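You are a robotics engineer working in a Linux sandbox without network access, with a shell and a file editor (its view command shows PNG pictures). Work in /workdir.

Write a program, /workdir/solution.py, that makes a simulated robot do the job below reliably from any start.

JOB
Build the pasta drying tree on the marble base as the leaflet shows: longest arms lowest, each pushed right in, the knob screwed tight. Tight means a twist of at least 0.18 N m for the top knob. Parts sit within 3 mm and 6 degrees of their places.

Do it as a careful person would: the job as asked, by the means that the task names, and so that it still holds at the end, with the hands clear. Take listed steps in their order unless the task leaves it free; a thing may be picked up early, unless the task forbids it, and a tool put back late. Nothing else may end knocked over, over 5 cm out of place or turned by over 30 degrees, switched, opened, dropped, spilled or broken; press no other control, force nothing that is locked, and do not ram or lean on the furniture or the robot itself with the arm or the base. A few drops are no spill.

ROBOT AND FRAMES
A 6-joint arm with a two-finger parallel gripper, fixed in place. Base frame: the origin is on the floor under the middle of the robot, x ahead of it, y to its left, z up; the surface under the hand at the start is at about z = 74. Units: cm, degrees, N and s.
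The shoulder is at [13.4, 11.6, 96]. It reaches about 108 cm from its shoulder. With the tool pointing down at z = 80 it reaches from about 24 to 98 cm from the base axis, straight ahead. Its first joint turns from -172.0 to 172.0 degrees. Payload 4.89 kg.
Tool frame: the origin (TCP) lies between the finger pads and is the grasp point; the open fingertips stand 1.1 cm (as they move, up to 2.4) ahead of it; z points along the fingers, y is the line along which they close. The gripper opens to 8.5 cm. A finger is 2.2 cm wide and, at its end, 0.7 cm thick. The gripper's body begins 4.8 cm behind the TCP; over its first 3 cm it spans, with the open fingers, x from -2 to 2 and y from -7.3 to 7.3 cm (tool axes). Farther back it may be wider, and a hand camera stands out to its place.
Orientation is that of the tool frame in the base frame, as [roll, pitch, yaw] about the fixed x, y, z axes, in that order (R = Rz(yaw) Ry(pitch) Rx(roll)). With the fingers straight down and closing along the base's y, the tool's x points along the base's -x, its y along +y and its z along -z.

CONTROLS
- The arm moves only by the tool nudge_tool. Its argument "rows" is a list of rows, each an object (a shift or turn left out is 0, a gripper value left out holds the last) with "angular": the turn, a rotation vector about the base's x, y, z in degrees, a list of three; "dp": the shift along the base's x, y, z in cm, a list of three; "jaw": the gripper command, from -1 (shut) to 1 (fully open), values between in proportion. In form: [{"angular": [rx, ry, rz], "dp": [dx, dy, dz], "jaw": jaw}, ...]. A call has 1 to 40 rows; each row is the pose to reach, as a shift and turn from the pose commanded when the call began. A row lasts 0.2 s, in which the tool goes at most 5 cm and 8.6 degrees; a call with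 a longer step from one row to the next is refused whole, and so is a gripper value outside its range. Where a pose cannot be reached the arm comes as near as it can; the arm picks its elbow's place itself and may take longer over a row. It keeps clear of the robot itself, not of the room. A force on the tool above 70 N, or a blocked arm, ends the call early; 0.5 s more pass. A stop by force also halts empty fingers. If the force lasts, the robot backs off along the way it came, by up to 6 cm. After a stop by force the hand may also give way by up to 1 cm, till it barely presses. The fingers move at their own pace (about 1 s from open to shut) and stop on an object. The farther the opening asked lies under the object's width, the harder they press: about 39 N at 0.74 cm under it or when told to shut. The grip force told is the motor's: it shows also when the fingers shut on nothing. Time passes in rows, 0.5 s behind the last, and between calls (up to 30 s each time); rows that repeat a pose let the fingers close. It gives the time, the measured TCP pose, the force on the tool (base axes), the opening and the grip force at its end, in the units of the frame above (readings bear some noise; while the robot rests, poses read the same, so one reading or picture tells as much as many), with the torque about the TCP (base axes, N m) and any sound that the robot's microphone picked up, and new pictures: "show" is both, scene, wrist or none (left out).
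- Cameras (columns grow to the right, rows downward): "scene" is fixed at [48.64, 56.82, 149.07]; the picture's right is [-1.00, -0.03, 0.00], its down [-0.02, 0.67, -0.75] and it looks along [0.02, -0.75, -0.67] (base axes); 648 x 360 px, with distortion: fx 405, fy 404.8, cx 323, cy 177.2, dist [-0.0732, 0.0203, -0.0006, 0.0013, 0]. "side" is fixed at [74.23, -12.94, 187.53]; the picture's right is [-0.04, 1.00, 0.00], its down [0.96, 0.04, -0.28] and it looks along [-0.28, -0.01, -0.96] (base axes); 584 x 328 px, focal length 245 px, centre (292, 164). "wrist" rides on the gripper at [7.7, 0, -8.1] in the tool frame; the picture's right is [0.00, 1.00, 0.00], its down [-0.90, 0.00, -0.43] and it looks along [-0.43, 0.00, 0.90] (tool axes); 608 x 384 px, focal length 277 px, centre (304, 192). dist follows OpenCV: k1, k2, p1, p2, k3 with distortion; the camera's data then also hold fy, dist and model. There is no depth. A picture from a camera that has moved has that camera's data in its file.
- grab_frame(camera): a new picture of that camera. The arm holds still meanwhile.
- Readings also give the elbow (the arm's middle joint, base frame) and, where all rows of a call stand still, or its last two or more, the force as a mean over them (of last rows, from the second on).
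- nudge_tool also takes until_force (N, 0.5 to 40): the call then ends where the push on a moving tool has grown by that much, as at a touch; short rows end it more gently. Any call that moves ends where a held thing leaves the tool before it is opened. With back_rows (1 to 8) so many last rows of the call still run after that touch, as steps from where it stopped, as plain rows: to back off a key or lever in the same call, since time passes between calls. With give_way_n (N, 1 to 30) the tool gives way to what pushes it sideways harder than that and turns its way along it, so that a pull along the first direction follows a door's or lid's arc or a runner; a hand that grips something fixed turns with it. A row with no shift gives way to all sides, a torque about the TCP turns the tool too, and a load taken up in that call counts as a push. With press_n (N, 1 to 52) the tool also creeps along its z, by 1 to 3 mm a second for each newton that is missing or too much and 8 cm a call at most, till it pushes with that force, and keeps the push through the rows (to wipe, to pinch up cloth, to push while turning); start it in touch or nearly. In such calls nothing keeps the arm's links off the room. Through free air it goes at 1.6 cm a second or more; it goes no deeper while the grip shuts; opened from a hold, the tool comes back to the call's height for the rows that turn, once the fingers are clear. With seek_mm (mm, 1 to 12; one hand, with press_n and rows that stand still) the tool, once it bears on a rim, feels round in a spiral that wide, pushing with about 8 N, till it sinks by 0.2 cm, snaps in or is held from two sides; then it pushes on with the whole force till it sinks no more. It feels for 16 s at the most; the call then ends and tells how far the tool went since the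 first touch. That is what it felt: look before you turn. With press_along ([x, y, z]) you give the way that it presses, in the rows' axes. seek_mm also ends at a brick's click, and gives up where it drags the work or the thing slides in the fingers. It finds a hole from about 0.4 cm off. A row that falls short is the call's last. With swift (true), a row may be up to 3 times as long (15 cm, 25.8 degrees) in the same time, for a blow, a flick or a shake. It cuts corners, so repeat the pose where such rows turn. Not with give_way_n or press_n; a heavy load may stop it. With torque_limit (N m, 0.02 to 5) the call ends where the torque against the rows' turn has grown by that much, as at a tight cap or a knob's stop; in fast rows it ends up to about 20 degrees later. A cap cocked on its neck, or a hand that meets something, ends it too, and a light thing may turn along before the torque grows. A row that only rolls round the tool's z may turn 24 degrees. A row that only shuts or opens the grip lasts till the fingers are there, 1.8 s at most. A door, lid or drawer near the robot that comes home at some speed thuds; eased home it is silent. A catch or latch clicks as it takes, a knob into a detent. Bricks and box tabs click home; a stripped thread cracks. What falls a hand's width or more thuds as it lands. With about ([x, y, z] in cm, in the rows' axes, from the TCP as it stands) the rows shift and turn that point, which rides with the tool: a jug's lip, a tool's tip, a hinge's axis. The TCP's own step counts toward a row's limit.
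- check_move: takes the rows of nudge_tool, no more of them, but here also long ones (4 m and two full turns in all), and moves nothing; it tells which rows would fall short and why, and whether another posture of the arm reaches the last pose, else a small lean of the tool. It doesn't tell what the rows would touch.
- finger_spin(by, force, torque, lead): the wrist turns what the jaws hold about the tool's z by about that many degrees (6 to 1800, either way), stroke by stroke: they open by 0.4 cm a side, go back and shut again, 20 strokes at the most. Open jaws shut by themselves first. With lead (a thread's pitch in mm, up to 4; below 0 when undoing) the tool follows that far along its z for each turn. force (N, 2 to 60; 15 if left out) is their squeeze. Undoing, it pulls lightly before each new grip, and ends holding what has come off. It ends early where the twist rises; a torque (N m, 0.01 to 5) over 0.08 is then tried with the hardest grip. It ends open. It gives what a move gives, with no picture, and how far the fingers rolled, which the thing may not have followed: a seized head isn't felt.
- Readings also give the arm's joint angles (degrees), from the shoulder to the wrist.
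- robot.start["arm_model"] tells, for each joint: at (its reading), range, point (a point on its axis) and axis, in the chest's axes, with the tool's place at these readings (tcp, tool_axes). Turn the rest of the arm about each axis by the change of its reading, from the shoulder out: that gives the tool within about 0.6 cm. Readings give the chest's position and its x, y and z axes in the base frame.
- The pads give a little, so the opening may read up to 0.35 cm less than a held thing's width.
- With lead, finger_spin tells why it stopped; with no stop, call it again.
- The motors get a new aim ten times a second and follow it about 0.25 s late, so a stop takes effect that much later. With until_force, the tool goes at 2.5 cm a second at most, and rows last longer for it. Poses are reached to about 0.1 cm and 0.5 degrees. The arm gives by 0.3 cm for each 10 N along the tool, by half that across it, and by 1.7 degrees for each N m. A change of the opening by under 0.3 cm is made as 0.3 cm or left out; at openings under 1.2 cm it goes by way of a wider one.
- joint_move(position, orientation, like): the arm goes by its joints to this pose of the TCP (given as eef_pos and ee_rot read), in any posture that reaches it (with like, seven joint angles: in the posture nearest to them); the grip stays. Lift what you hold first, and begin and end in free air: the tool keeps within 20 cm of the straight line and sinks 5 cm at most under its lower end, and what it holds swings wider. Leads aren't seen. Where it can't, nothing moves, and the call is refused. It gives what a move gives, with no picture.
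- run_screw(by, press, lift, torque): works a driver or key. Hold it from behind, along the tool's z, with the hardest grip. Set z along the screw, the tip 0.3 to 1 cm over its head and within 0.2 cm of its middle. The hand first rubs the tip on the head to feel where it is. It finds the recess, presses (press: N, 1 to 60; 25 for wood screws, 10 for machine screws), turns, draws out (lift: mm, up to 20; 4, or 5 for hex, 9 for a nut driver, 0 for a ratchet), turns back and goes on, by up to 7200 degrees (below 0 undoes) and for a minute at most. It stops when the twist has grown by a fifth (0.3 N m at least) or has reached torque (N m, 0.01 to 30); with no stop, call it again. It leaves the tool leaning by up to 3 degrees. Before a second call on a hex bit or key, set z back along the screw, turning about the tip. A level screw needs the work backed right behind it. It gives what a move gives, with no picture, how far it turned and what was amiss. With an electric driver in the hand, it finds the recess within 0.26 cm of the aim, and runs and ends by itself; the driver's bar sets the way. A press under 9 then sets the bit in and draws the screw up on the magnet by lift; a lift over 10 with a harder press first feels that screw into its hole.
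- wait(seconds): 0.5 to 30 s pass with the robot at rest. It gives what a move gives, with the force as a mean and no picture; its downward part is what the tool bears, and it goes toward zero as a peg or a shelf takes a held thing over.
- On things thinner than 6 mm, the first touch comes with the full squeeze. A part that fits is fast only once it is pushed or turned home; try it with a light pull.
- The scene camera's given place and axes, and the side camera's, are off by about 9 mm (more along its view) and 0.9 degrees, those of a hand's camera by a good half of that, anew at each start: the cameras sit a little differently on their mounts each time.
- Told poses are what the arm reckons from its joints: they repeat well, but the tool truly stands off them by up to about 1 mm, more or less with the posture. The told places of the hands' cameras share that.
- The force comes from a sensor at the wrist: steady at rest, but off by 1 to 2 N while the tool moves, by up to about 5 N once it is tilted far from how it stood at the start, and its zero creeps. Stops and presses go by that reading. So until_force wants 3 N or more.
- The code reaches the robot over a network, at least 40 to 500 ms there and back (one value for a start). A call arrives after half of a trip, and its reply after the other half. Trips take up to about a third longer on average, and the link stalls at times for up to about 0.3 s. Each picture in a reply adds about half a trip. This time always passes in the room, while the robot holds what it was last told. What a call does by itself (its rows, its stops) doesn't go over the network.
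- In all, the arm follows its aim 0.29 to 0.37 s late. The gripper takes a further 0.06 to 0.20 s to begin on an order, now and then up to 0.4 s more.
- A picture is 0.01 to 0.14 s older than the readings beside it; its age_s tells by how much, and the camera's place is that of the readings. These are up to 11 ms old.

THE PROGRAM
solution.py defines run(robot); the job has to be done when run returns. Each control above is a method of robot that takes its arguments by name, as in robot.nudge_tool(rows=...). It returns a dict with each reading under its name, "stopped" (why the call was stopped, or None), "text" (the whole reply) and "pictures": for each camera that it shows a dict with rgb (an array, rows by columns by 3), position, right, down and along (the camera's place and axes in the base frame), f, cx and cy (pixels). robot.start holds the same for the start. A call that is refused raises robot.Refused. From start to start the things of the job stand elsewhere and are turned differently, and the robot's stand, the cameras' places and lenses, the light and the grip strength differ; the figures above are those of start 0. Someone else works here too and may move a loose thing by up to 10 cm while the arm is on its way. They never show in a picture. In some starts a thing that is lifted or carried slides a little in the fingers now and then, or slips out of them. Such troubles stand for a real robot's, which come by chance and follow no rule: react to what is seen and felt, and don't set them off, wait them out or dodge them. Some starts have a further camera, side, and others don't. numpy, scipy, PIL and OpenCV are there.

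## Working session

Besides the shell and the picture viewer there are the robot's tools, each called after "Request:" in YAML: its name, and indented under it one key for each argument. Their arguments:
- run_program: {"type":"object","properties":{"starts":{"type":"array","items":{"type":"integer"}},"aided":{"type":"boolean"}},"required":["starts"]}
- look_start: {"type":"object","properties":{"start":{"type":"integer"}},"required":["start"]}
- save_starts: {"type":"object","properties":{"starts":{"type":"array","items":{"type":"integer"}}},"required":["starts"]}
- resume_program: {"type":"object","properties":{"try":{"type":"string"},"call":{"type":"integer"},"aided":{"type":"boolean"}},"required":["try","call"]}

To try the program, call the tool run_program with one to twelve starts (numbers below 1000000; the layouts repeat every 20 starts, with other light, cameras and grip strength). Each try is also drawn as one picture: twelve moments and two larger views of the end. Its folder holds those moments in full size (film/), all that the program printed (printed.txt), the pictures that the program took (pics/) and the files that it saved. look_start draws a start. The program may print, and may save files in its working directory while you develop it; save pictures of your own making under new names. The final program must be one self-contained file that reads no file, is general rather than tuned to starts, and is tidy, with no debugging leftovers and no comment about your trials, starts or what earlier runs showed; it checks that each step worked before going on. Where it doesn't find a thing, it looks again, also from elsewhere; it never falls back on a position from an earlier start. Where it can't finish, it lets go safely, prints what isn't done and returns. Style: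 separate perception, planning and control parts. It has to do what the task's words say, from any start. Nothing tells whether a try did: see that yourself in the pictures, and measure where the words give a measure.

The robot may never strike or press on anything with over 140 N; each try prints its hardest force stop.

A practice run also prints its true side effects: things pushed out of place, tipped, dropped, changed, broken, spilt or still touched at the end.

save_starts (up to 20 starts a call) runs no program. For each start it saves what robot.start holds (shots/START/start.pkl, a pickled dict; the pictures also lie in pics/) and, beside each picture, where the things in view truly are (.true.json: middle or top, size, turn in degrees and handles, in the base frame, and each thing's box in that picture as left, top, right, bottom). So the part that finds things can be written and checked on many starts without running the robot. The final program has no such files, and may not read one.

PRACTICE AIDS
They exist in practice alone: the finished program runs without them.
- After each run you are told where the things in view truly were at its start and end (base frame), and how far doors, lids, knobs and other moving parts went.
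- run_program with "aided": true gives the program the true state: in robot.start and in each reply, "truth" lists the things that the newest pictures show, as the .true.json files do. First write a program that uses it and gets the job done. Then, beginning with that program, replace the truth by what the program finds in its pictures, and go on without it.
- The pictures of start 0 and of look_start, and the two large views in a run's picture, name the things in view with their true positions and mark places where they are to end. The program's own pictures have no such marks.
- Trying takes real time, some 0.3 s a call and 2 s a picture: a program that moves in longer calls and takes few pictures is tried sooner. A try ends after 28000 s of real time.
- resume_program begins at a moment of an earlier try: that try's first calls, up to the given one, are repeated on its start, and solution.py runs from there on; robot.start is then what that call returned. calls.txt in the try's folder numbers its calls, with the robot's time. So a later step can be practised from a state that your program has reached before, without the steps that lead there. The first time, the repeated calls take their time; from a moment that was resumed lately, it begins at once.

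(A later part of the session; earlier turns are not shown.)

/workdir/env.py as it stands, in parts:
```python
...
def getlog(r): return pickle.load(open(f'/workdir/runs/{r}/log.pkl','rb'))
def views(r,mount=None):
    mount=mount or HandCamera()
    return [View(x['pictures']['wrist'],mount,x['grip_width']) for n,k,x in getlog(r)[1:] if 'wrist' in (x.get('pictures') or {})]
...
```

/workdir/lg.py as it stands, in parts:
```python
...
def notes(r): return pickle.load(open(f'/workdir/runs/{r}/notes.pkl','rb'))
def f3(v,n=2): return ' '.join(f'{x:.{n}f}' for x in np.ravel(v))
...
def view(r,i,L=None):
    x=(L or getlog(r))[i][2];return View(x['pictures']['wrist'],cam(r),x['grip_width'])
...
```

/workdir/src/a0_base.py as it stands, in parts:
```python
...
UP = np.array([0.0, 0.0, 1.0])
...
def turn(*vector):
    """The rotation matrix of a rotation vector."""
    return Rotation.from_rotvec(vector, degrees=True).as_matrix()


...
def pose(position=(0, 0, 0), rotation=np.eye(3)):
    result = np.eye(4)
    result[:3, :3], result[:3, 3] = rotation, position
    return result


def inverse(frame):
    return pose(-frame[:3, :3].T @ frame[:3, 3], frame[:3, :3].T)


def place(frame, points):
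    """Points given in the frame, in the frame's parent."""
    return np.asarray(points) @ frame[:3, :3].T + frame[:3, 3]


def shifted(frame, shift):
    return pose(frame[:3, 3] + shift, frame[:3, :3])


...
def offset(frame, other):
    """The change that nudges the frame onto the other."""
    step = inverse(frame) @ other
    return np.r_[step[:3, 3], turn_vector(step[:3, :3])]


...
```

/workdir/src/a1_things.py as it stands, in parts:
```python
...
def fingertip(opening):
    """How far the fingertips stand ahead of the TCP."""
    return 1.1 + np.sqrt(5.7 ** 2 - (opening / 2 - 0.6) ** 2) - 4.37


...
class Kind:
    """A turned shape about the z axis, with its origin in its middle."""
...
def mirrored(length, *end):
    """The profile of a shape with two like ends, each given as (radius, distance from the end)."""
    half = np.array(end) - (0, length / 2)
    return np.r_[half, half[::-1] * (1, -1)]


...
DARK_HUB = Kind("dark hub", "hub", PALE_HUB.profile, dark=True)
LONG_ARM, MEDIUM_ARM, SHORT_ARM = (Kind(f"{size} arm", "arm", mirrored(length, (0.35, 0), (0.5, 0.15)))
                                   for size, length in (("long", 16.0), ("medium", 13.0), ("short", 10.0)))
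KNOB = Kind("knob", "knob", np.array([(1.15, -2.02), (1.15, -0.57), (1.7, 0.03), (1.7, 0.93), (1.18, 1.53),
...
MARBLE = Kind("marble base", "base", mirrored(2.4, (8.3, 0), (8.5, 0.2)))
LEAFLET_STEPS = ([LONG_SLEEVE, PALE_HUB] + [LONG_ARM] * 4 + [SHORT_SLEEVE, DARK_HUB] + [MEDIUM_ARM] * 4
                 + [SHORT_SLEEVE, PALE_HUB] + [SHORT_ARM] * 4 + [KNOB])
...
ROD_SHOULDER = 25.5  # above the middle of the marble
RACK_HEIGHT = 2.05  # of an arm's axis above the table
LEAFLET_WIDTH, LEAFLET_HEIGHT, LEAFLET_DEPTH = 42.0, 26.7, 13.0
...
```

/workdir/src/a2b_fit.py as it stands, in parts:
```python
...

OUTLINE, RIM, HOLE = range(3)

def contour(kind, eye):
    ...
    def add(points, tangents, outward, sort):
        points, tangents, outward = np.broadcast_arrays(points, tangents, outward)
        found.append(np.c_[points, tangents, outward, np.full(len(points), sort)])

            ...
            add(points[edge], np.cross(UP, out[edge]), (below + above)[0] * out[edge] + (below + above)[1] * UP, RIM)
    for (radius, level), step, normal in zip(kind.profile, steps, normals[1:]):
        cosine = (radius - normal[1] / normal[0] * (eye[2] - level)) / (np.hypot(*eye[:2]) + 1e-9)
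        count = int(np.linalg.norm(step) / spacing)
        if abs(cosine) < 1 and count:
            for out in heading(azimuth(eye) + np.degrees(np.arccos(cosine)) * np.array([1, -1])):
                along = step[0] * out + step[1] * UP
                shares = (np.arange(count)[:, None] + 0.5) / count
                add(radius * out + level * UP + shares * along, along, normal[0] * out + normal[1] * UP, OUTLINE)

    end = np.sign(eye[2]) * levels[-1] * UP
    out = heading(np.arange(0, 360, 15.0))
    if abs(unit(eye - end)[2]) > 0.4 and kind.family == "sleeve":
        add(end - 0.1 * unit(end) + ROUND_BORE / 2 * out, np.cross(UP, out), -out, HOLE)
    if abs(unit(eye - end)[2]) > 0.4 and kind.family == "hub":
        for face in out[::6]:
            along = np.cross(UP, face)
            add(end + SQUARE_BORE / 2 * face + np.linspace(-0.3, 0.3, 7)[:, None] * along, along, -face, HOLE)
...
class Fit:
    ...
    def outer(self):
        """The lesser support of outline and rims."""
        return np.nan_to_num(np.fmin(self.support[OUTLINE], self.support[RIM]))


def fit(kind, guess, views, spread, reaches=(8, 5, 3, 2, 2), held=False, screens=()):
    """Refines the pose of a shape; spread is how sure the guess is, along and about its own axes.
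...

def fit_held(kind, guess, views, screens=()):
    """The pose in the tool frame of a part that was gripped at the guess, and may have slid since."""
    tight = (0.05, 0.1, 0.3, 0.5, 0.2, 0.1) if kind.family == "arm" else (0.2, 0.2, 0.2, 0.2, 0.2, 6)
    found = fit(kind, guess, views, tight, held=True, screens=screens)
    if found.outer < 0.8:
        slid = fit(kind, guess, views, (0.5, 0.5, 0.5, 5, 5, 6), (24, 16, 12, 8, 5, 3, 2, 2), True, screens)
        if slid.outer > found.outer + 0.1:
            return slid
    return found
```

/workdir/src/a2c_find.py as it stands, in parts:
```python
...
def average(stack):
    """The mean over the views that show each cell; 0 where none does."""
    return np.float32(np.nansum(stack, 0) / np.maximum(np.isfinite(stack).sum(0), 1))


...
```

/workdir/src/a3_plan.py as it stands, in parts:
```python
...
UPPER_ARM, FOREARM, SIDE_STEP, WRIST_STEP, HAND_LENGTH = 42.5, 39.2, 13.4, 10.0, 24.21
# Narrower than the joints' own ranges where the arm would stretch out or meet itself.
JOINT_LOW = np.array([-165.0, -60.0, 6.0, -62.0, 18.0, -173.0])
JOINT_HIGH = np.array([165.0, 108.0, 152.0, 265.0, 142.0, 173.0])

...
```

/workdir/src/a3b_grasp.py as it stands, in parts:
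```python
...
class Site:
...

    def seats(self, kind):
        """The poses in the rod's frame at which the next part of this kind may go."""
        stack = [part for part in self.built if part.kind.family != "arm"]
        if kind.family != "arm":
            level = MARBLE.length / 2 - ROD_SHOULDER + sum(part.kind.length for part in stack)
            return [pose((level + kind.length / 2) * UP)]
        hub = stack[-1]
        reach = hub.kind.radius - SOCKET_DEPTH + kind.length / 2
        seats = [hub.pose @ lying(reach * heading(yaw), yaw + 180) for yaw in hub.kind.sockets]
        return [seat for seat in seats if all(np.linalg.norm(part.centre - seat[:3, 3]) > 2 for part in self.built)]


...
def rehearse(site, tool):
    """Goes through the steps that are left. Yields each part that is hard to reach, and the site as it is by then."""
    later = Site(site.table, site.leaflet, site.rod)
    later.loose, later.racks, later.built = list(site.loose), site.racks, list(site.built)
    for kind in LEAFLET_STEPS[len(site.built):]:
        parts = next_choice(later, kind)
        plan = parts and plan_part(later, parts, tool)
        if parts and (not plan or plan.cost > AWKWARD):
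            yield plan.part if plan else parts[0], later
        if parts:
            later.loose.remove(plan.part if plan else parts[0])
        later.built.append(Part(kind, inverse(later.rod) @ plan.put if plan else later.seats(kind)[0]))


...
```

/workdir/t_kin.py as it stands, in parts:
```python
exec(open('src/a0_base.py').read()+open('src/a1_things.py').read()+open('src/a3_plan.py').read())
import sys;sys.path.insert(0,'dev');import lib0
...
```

View /workdir/v/a.png

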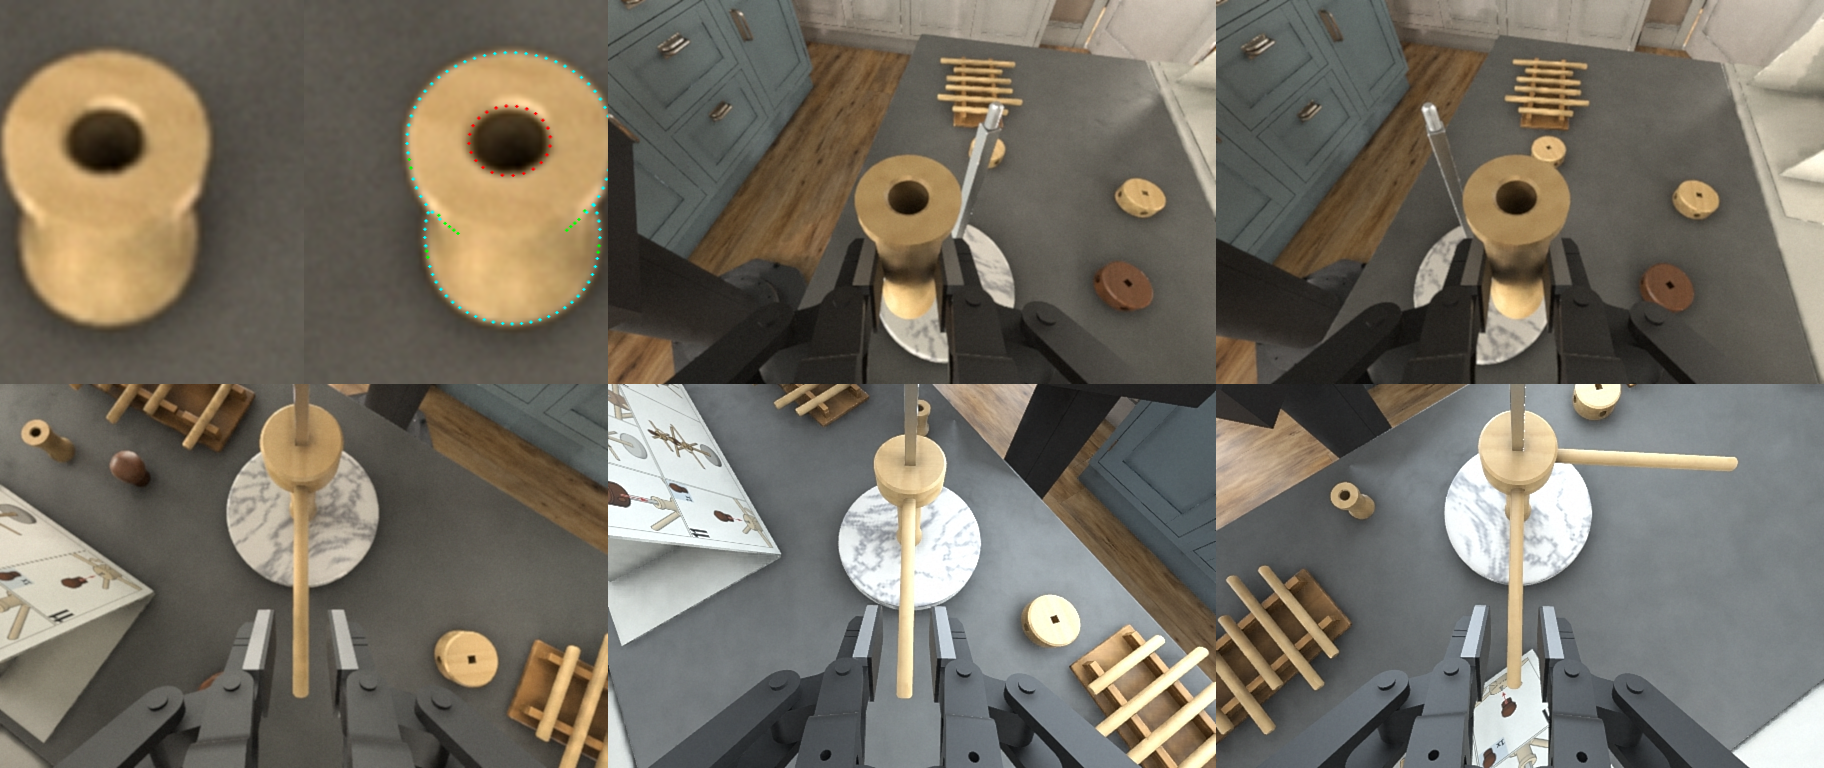

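```bash
cd /workdir
python - <<'E'
import re
def sub(f,a,b,n=1):
    s=open(f).read();assert s.count(a)>=1,(f,a);open(f,'w').write(s.replace(a,b) if n==0 else s.replace(a,b,n))
sub('src/a1_things.py','RACK_HEIGHT = 2.05','RACK_HEIGHT = 2.09')
f='src/a2b_fit.py'
sub(f,'OUTLINE, RIM, HOLE = range(3)','FLANK, RIM, HOLE = range(3)  # sorts of edges: the long sides of an arm, all other outlines, and mouths of holes')
sub(f,'''                add(radius * out + level * UP + shares * along, along, normal[0] * out + normal[1] * UP, OUTLINE)''','''                add(radius * out + level * UP + shares * along, along, normal[0] * out + normal[1] * UP,
                    FLANK if kind.family == "arm" else RIM)''')
sub(f,'''        """The lesser support of outline and rims."""
        return np.nan_to_num(np.fmin(self.support[OUTLINE], self.support[RIM]))
''','''        """The lesser support of flanks and rims."""
        return np.nan_to_num(np.fmin(self.support[FLANK], self.support[RIM]))

    @property
    def overall(self):
        return average(self.support)
''')
s=open(f).read()
s=s[:s.index('def fit_held')]+'''def fit_held(kind, guess, views):
    """The pose in the tool frame of a part that was gripped at the guess, and may have slid or tipped since."""
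    spread = (0.15, 0.1, 0.04, 0.7, 1.0, 0.1) if kind.family == "arm" else (0.2, 0.2, 0.2, 0.3, 0.3, 6)
    up, pads = UP @ views[-1].tool[:3, :3], pose((fingertip(2 * kind.radius) - 1) * UP)
    fits = []
    for slide, tip in product((0, 0.3, 0.6, 1.0), (0, 3, -3, 7, -7, 12, -12)):
        start = shifted(pads @ pose(0, turn(0, tip, 0)) @ inverse(pads) @ guess, -slide * up)
        found = fit(kind, start, views, spread, (5, 3, 2, 2), held=True)
        fits.append((found.overall - 0.1 * slide - 0.01 * abs(tip), found))
        if fits[0][0] > 0.85:
            break
    return max(fits, key=lambda each: each[0])[1]
'''
open(f,'w').write(s)
f='src/a3_plan.py'
sub(f,'''# Narrower than the joints' own ranges where the arm would stretch out or meet itself.
JOINT_LOW = np.array([-165.0, -60.0, 6.0, -62.0, 18.0, -173.0])
JOINT_HIGH = np.array([165.0, 108.0''','''# Narrower than the joints' own ranges where the arm would stretch out, or meet itself or the robot's mast.
JOINT_LOW = np.array([-104.5, -20.0, 6.0, -62.0, 18.0, -173.0])
JOINT_HIGH = np.array([35.0, 108.0''')
f='src/a3b_grasp.py'
sub(f,'''        stack = [part for part in self.built if part.kind.family != "arm"]
        if kind.family != "arm":
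            level = MARBLE.length / 2 - ROD_SHOULDER + sum(part.kind.length for part in stack)
            return [pose((level + kind.length / 2) * UP)]
        hub = stack[-1]
''','''        if kind.family != "arm":
            stacked = sum(part.kind.length for part in self.built if part.kind.family != "arm")
            return [pose((MARBLE.length / 2 + stacked + kind.length / 2 - ROD_SHOULDER) * UP)]
        hub = self.hub_for(kind)
''')
sub(f,'''    def seats(self, kind):''','''    def to_do(self):
        """The kinds of the parts that are not built in yet, in the leaflet's order."""
        kinds = list(LEAFLET_STEPS)
        for part in self.built:
            kinds.remove(part.kind)
        return kinds

    def hub_for(self, kind):
        """The hub that takes the arms of this kind."""
        return [part for part in self.built if part.kind.family == "hub"][ARMS.index(kind)]

    def seats(self, kind):''')
sub(f,'LEAFLET_STEPS[len(site.built):]','site.to_do()')
sub('src/a1_things.py','''LONG_ARM, MEDIUM_ARM, SHORT_ARM = (Kind(f"{size} arm", "arm", mirrored(length, (0.35, 0), (0.5, 0.15)))
                                   for size, length in (("long", 16.0), ("medium", 13.0), ("short", 10.0)))''','''ARMS = LONG_ARM, MEDIUM_ARM, SHORT_ARM = [Kind(f"{size} arm", "arm", mirrored(length, (0.35, 0), (0.5, 0.15)))
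                                          for size, length in (("long", 16.0), ("medium", 13.0), ("short", 10.0))]''')
E
cat > t.py <<'E'
from lg import *
for r in ('016_start4','016_start7'):
    L=getlog(r);N=notes(r);K={k.name:k for k in LEAFLET_STEPS};g=None
    for x in N:
        if x[1]=='>step': g=None
        if x[1]=='fit_held':
            i=x[0];kind=K[x[2][0][0]];g=x[2][0][1] if g is None else g;V=[view(r,w[1],L) for w in x[2][0][2]];t0=time.time()
            f=fit_held(kind,g,V);Q=V[-1].tool@f.pose
            T=[t for t in L[i][2]['truth'] if kind.name==t['name']] 
            t=min(T,key=lambda t:np.linalg.norm(np.array(t['centre'])-Q[:3,3])) if T else None
            print(i,kind.name,f3(offset(g,f.pose)),'|',f3(f.support),'|',f3(Q[:3,3]),'tip',f3(place(Q,kind.length/2*UP)[2]),t and (t['centre'],t['foot_top_z']),f'{time.time()-t0:.1f}s')
E
python t.py; python t_plan.py
```

```text
40 knob 0.04 0.05 -0.18 -0.00 0.02 0.00 | nan 1.00 nan | 15.74 -68.72 81.83 tip 83.85 None 0.0s
54 long sleeve -0.09 0.04 -0.01 -0.07 0.09 -0.00 | nan 0.81 1.00 | 52.83 -33.57 98.54 tip 103.54 ([52.9, -33.6, 98.6], [93.6, 103.7]) 0.0s
73 pale hub -0.01 0.12 -0.13 0.03 -0.03 -0.73 | nan 0.92 0.75 | 55.72 -22.83 98.33 tip 99.53 ([55.7, -22.8, 98.4], [97.2, 99.7]) 0.5s
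89 long arm -0.04 -0.02 -0.00 -0.20 -0.20 0.00 | 0.66 0.80 nan | 62.06 -24.75 87.52 tip 87.50 ([62.0, -24.7, 87.5], [86.9, 88.0]) 0.3s
93 long arm -0.04 -0.02 -0.00 -0.21 -0.22 0.00 | 0.70 0.87 nan | 61.93 -24.75 87.48 tip 87.46 ([61.9, -24.7, 87.4], [86.8, 88.0]) 0.3s
97 long arm -0.19 -0.02 0.01 -0.18 0.58 -0.00 | 0.50 0.80 nan | 61.94 -24.69 87.34 tip 87.43 ([61.9, -24.7, 87.4], [86.8, 88.0]) 0.3s
110 long arm -0.08 -0.04 0.02 -0.03 2.54 0.00 | 0.89 0.43 nan | 52.00 -39.02 87.49 tip 87.88 ([52.0, -39.1, 87.5], [86.5, 88.4]) 0.3s
123 long arm -0.09 -0.03 -0.01 -0.15 -0.51 0.00 | 0.88 1.00 nan | 47.79 -14.76 87.44 tip 87.40 ([47.7, -14.8, 87.4], [86.8, 88.0]) 0.0s
127 long arm -0.09 -0.04 -0.01 -0.15 -0.51 0.00 | 0.93 0.86 nan | 47.69 -14.94 87.51 tip 87.46 ([47.6, -15.0, 87.5], [86.9, 88.1]) 0.0s
131 long arm -0.09 -0.04 -0.01 -0.16 -0.54 0.00 | 0.94 1.00 nan | 47.64 -14.95 87.48 tip 87.36 ([47.6, -15.0, 87.5], [86.8, 88.1]) 0.0s
144 long arm 0.05 -0.04 0.01 0.01 0.34 0.00 | 0.85 0.14 nan | 37.80 -29.05 87.59 tip 87.64 ([37.8, -29.1, 87.2], [86.1, 88.3]) 0.3s
148 long arm 0.00 -0.03 0.00 0.04 0.16 0.00 | 0.84 0.00 nan | 37.85 -29.25 87.54 tip 87.57 ([37.8, -29.3, 87.2], [86.2, 88.2]) 0.3s
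152 long arm 0.03 -0.02 0.14 0.06 12.38 -0.01 | 0.76 0.38 nan | 38.03 -29.20 87.58 tip 89.31 ([37.9, -29.3, 87.2], [86.2, 88.2]) 0.3s
156 long arm 0.01 -0.03 0.00 0.03 0.16 0.00 | 0.80 0.21 nan | 37.92 -29.29 87.74 tip 87.78 ([37.9, -29.3, 87.4], [86.4, 88.4]) 0.3s
160 long arm -0.26 -0.04 -0.01 -0.02 -2.76 -0.00 | 0.95 0.15 nan | 37.25 -29.51 87.14 tip 86.37 ([37.2, -29.6, 87.1], [86.5, 87.7]) 0.3s
164 long arm 0.05 -0.04 -0.06 0.00 -6.67 0.00 | 0.96 0.21 nan | 37.24 -29.64 87.73 tip 86.41 ([37.3, -29.7, 87.3], [86.7, 88.0]) 0.3s
42 long sleeve 0.14 -0.02 -0.06 0.13 -0.23 -0.00 | nan 0.83 1.00 | 50.08 -45.15 98.54 tip 103.54 ([50.0, -45.1, 98.6], [93.6, 103.6]) 0.0s
63 pale hub 0.06 0.06 -0.09 0.07 -0.02 -0.55 | nan 0.96 0.71 | 48.82 -45.11 98.38 tip 99.58 ([48.8, -45.1, 98.5], [97.2, 99.7]) 0.5s
79 long arm 0.07 0.01 0.01 -0.13 0.31 -0.00 | 0.87 0.33 nan | 61.71 -40.49 87.69 tip 87.74 ([61.6, -40.5, 87.7], [87.1, 88.2]) 0.3s
92 long arm 0.20 0.02 0.00 0.11 -1.83 0.00 | 0.89 0.80 nan | 51.97 -26.12 87.84 tip 87.57 ([52.0, -26.1, 87.6], [87.1, 88.2]) 0.3s
105 long arm 0.24 0.05 0.10 0.83 13.55 -0.09 | 0.37 0.73 nan | 47.33 -50.20 87.92 tip 89.81 ([47.3, -50.3, 87.6], [87.1, 88.2]) 0.3s
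118 long arm -0.00 0.02 0.00 -0.10 -0.12 0.00 | 0.97 1.00 nan | 37.52 -35.79 87.67 tip 87.65 ([37.5, -35.8, 87.6], [87.1, 88.2]) 0.0s
0 53:2 53:5 33:4 33:5 33r15:7 33r-15:7 53:5 45:4 45:1 45:4 33:4 33:6 45:6 53:3 33:1 45:1 33:2 33r-15:3 0:1 13
1 60:2 53:4 45:4 45:5 33r15:7 33r-15:7 53:8 30:8 45:1 33:3 45r15:5 11:6 53:5 30:4 45:-0 45:2 33r15:2 33r-15:2 0:1 13
2 S(pale hub 48:7) S(dark hub 40:4) 60:1 53:4 33:4 45:5 22:7 22r-30:8 53:5 30:8 33:2 33:3 33:5 11:6 53:5 53:3 33:2 33:2 33r15:2 11r-15:8 0:1 16
4 S(knob 28:2) 60:0 53:7 45:3 33:6 33:6 33r-15:7 60:5 60:2 33:1 45:3 45:4 22r-60:7 53:5 45:3 45:1 45:1 33:2 33r-15:3 0:4 14
5 S(long arm 40:7) S(short sleeve 28:4) 60:0 53:7 45:3 45:5 33:6 22:7 60:5 45:4 33:-0 45:3 33:5 22:5 60:4 53:3 45:0 45:1 33:2 22r-15:3 0:1 15
7 60:2 53:5 33:4 33:4 45:5 33:6 53:5 30:5 22:0 45:3 33:4 22r-60:7 45:6 45:3 33:0 45:1 33:2 22:3 0:2 11
10 S(knob 28:2) 60:1 53:5 45:3 45:5 33:6 22:7 53:6 45:3 45:-0 33:4 22:5 45:5 60:5 45:4 33:1 45:2 33:2 22r15:3 0:1 14
11 S(short sleeve 20:5) S(short arm 5:6) 60:1 53:5 22:4 22:4 45:6 33:6 60:5 30:10 33:1 22:3 22r15:4 45r-30:5 45:6 15:5 22:1 45:1 33:2 11:6 0:2 14
13 S(pale hub 8:4) 60:1 53:5 33:4 45:5 22:5 33r15:6 45:8 30:7 45:0 33:3 11:5 45r30:6 45:6 60:2 33:0 45:1 33r15:2 22r-15:3 0:1 13
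15 S(short sleeve 28:5) [long sleeve missing] 60:3 45:4 33:5 45:6 33r15:7 60:4 53:3 45:1 45:4 33:4 11:7 60:5 60:2 45:1 45:2 33r-15:2 22:3 0:1 14
16 S(pale hub 16:4) 60:1 53:5 45:4 45:5 33r15:7 22r-15:7 60:5 45:4 45:-0 33:4 11:6 22r-45:7 [short sleeve missing] 53:3 45:1 45:2 22r-15:2 22r15:3 0:1 14
18 60:1 53:4 33:4 45:6 45:6 33r-15:7 45:9 60:2 45:1 45:4 22:4 45r45:7 60:4 45:4 45:1 45:2 33:2 33r-15:2 0:3 14
```

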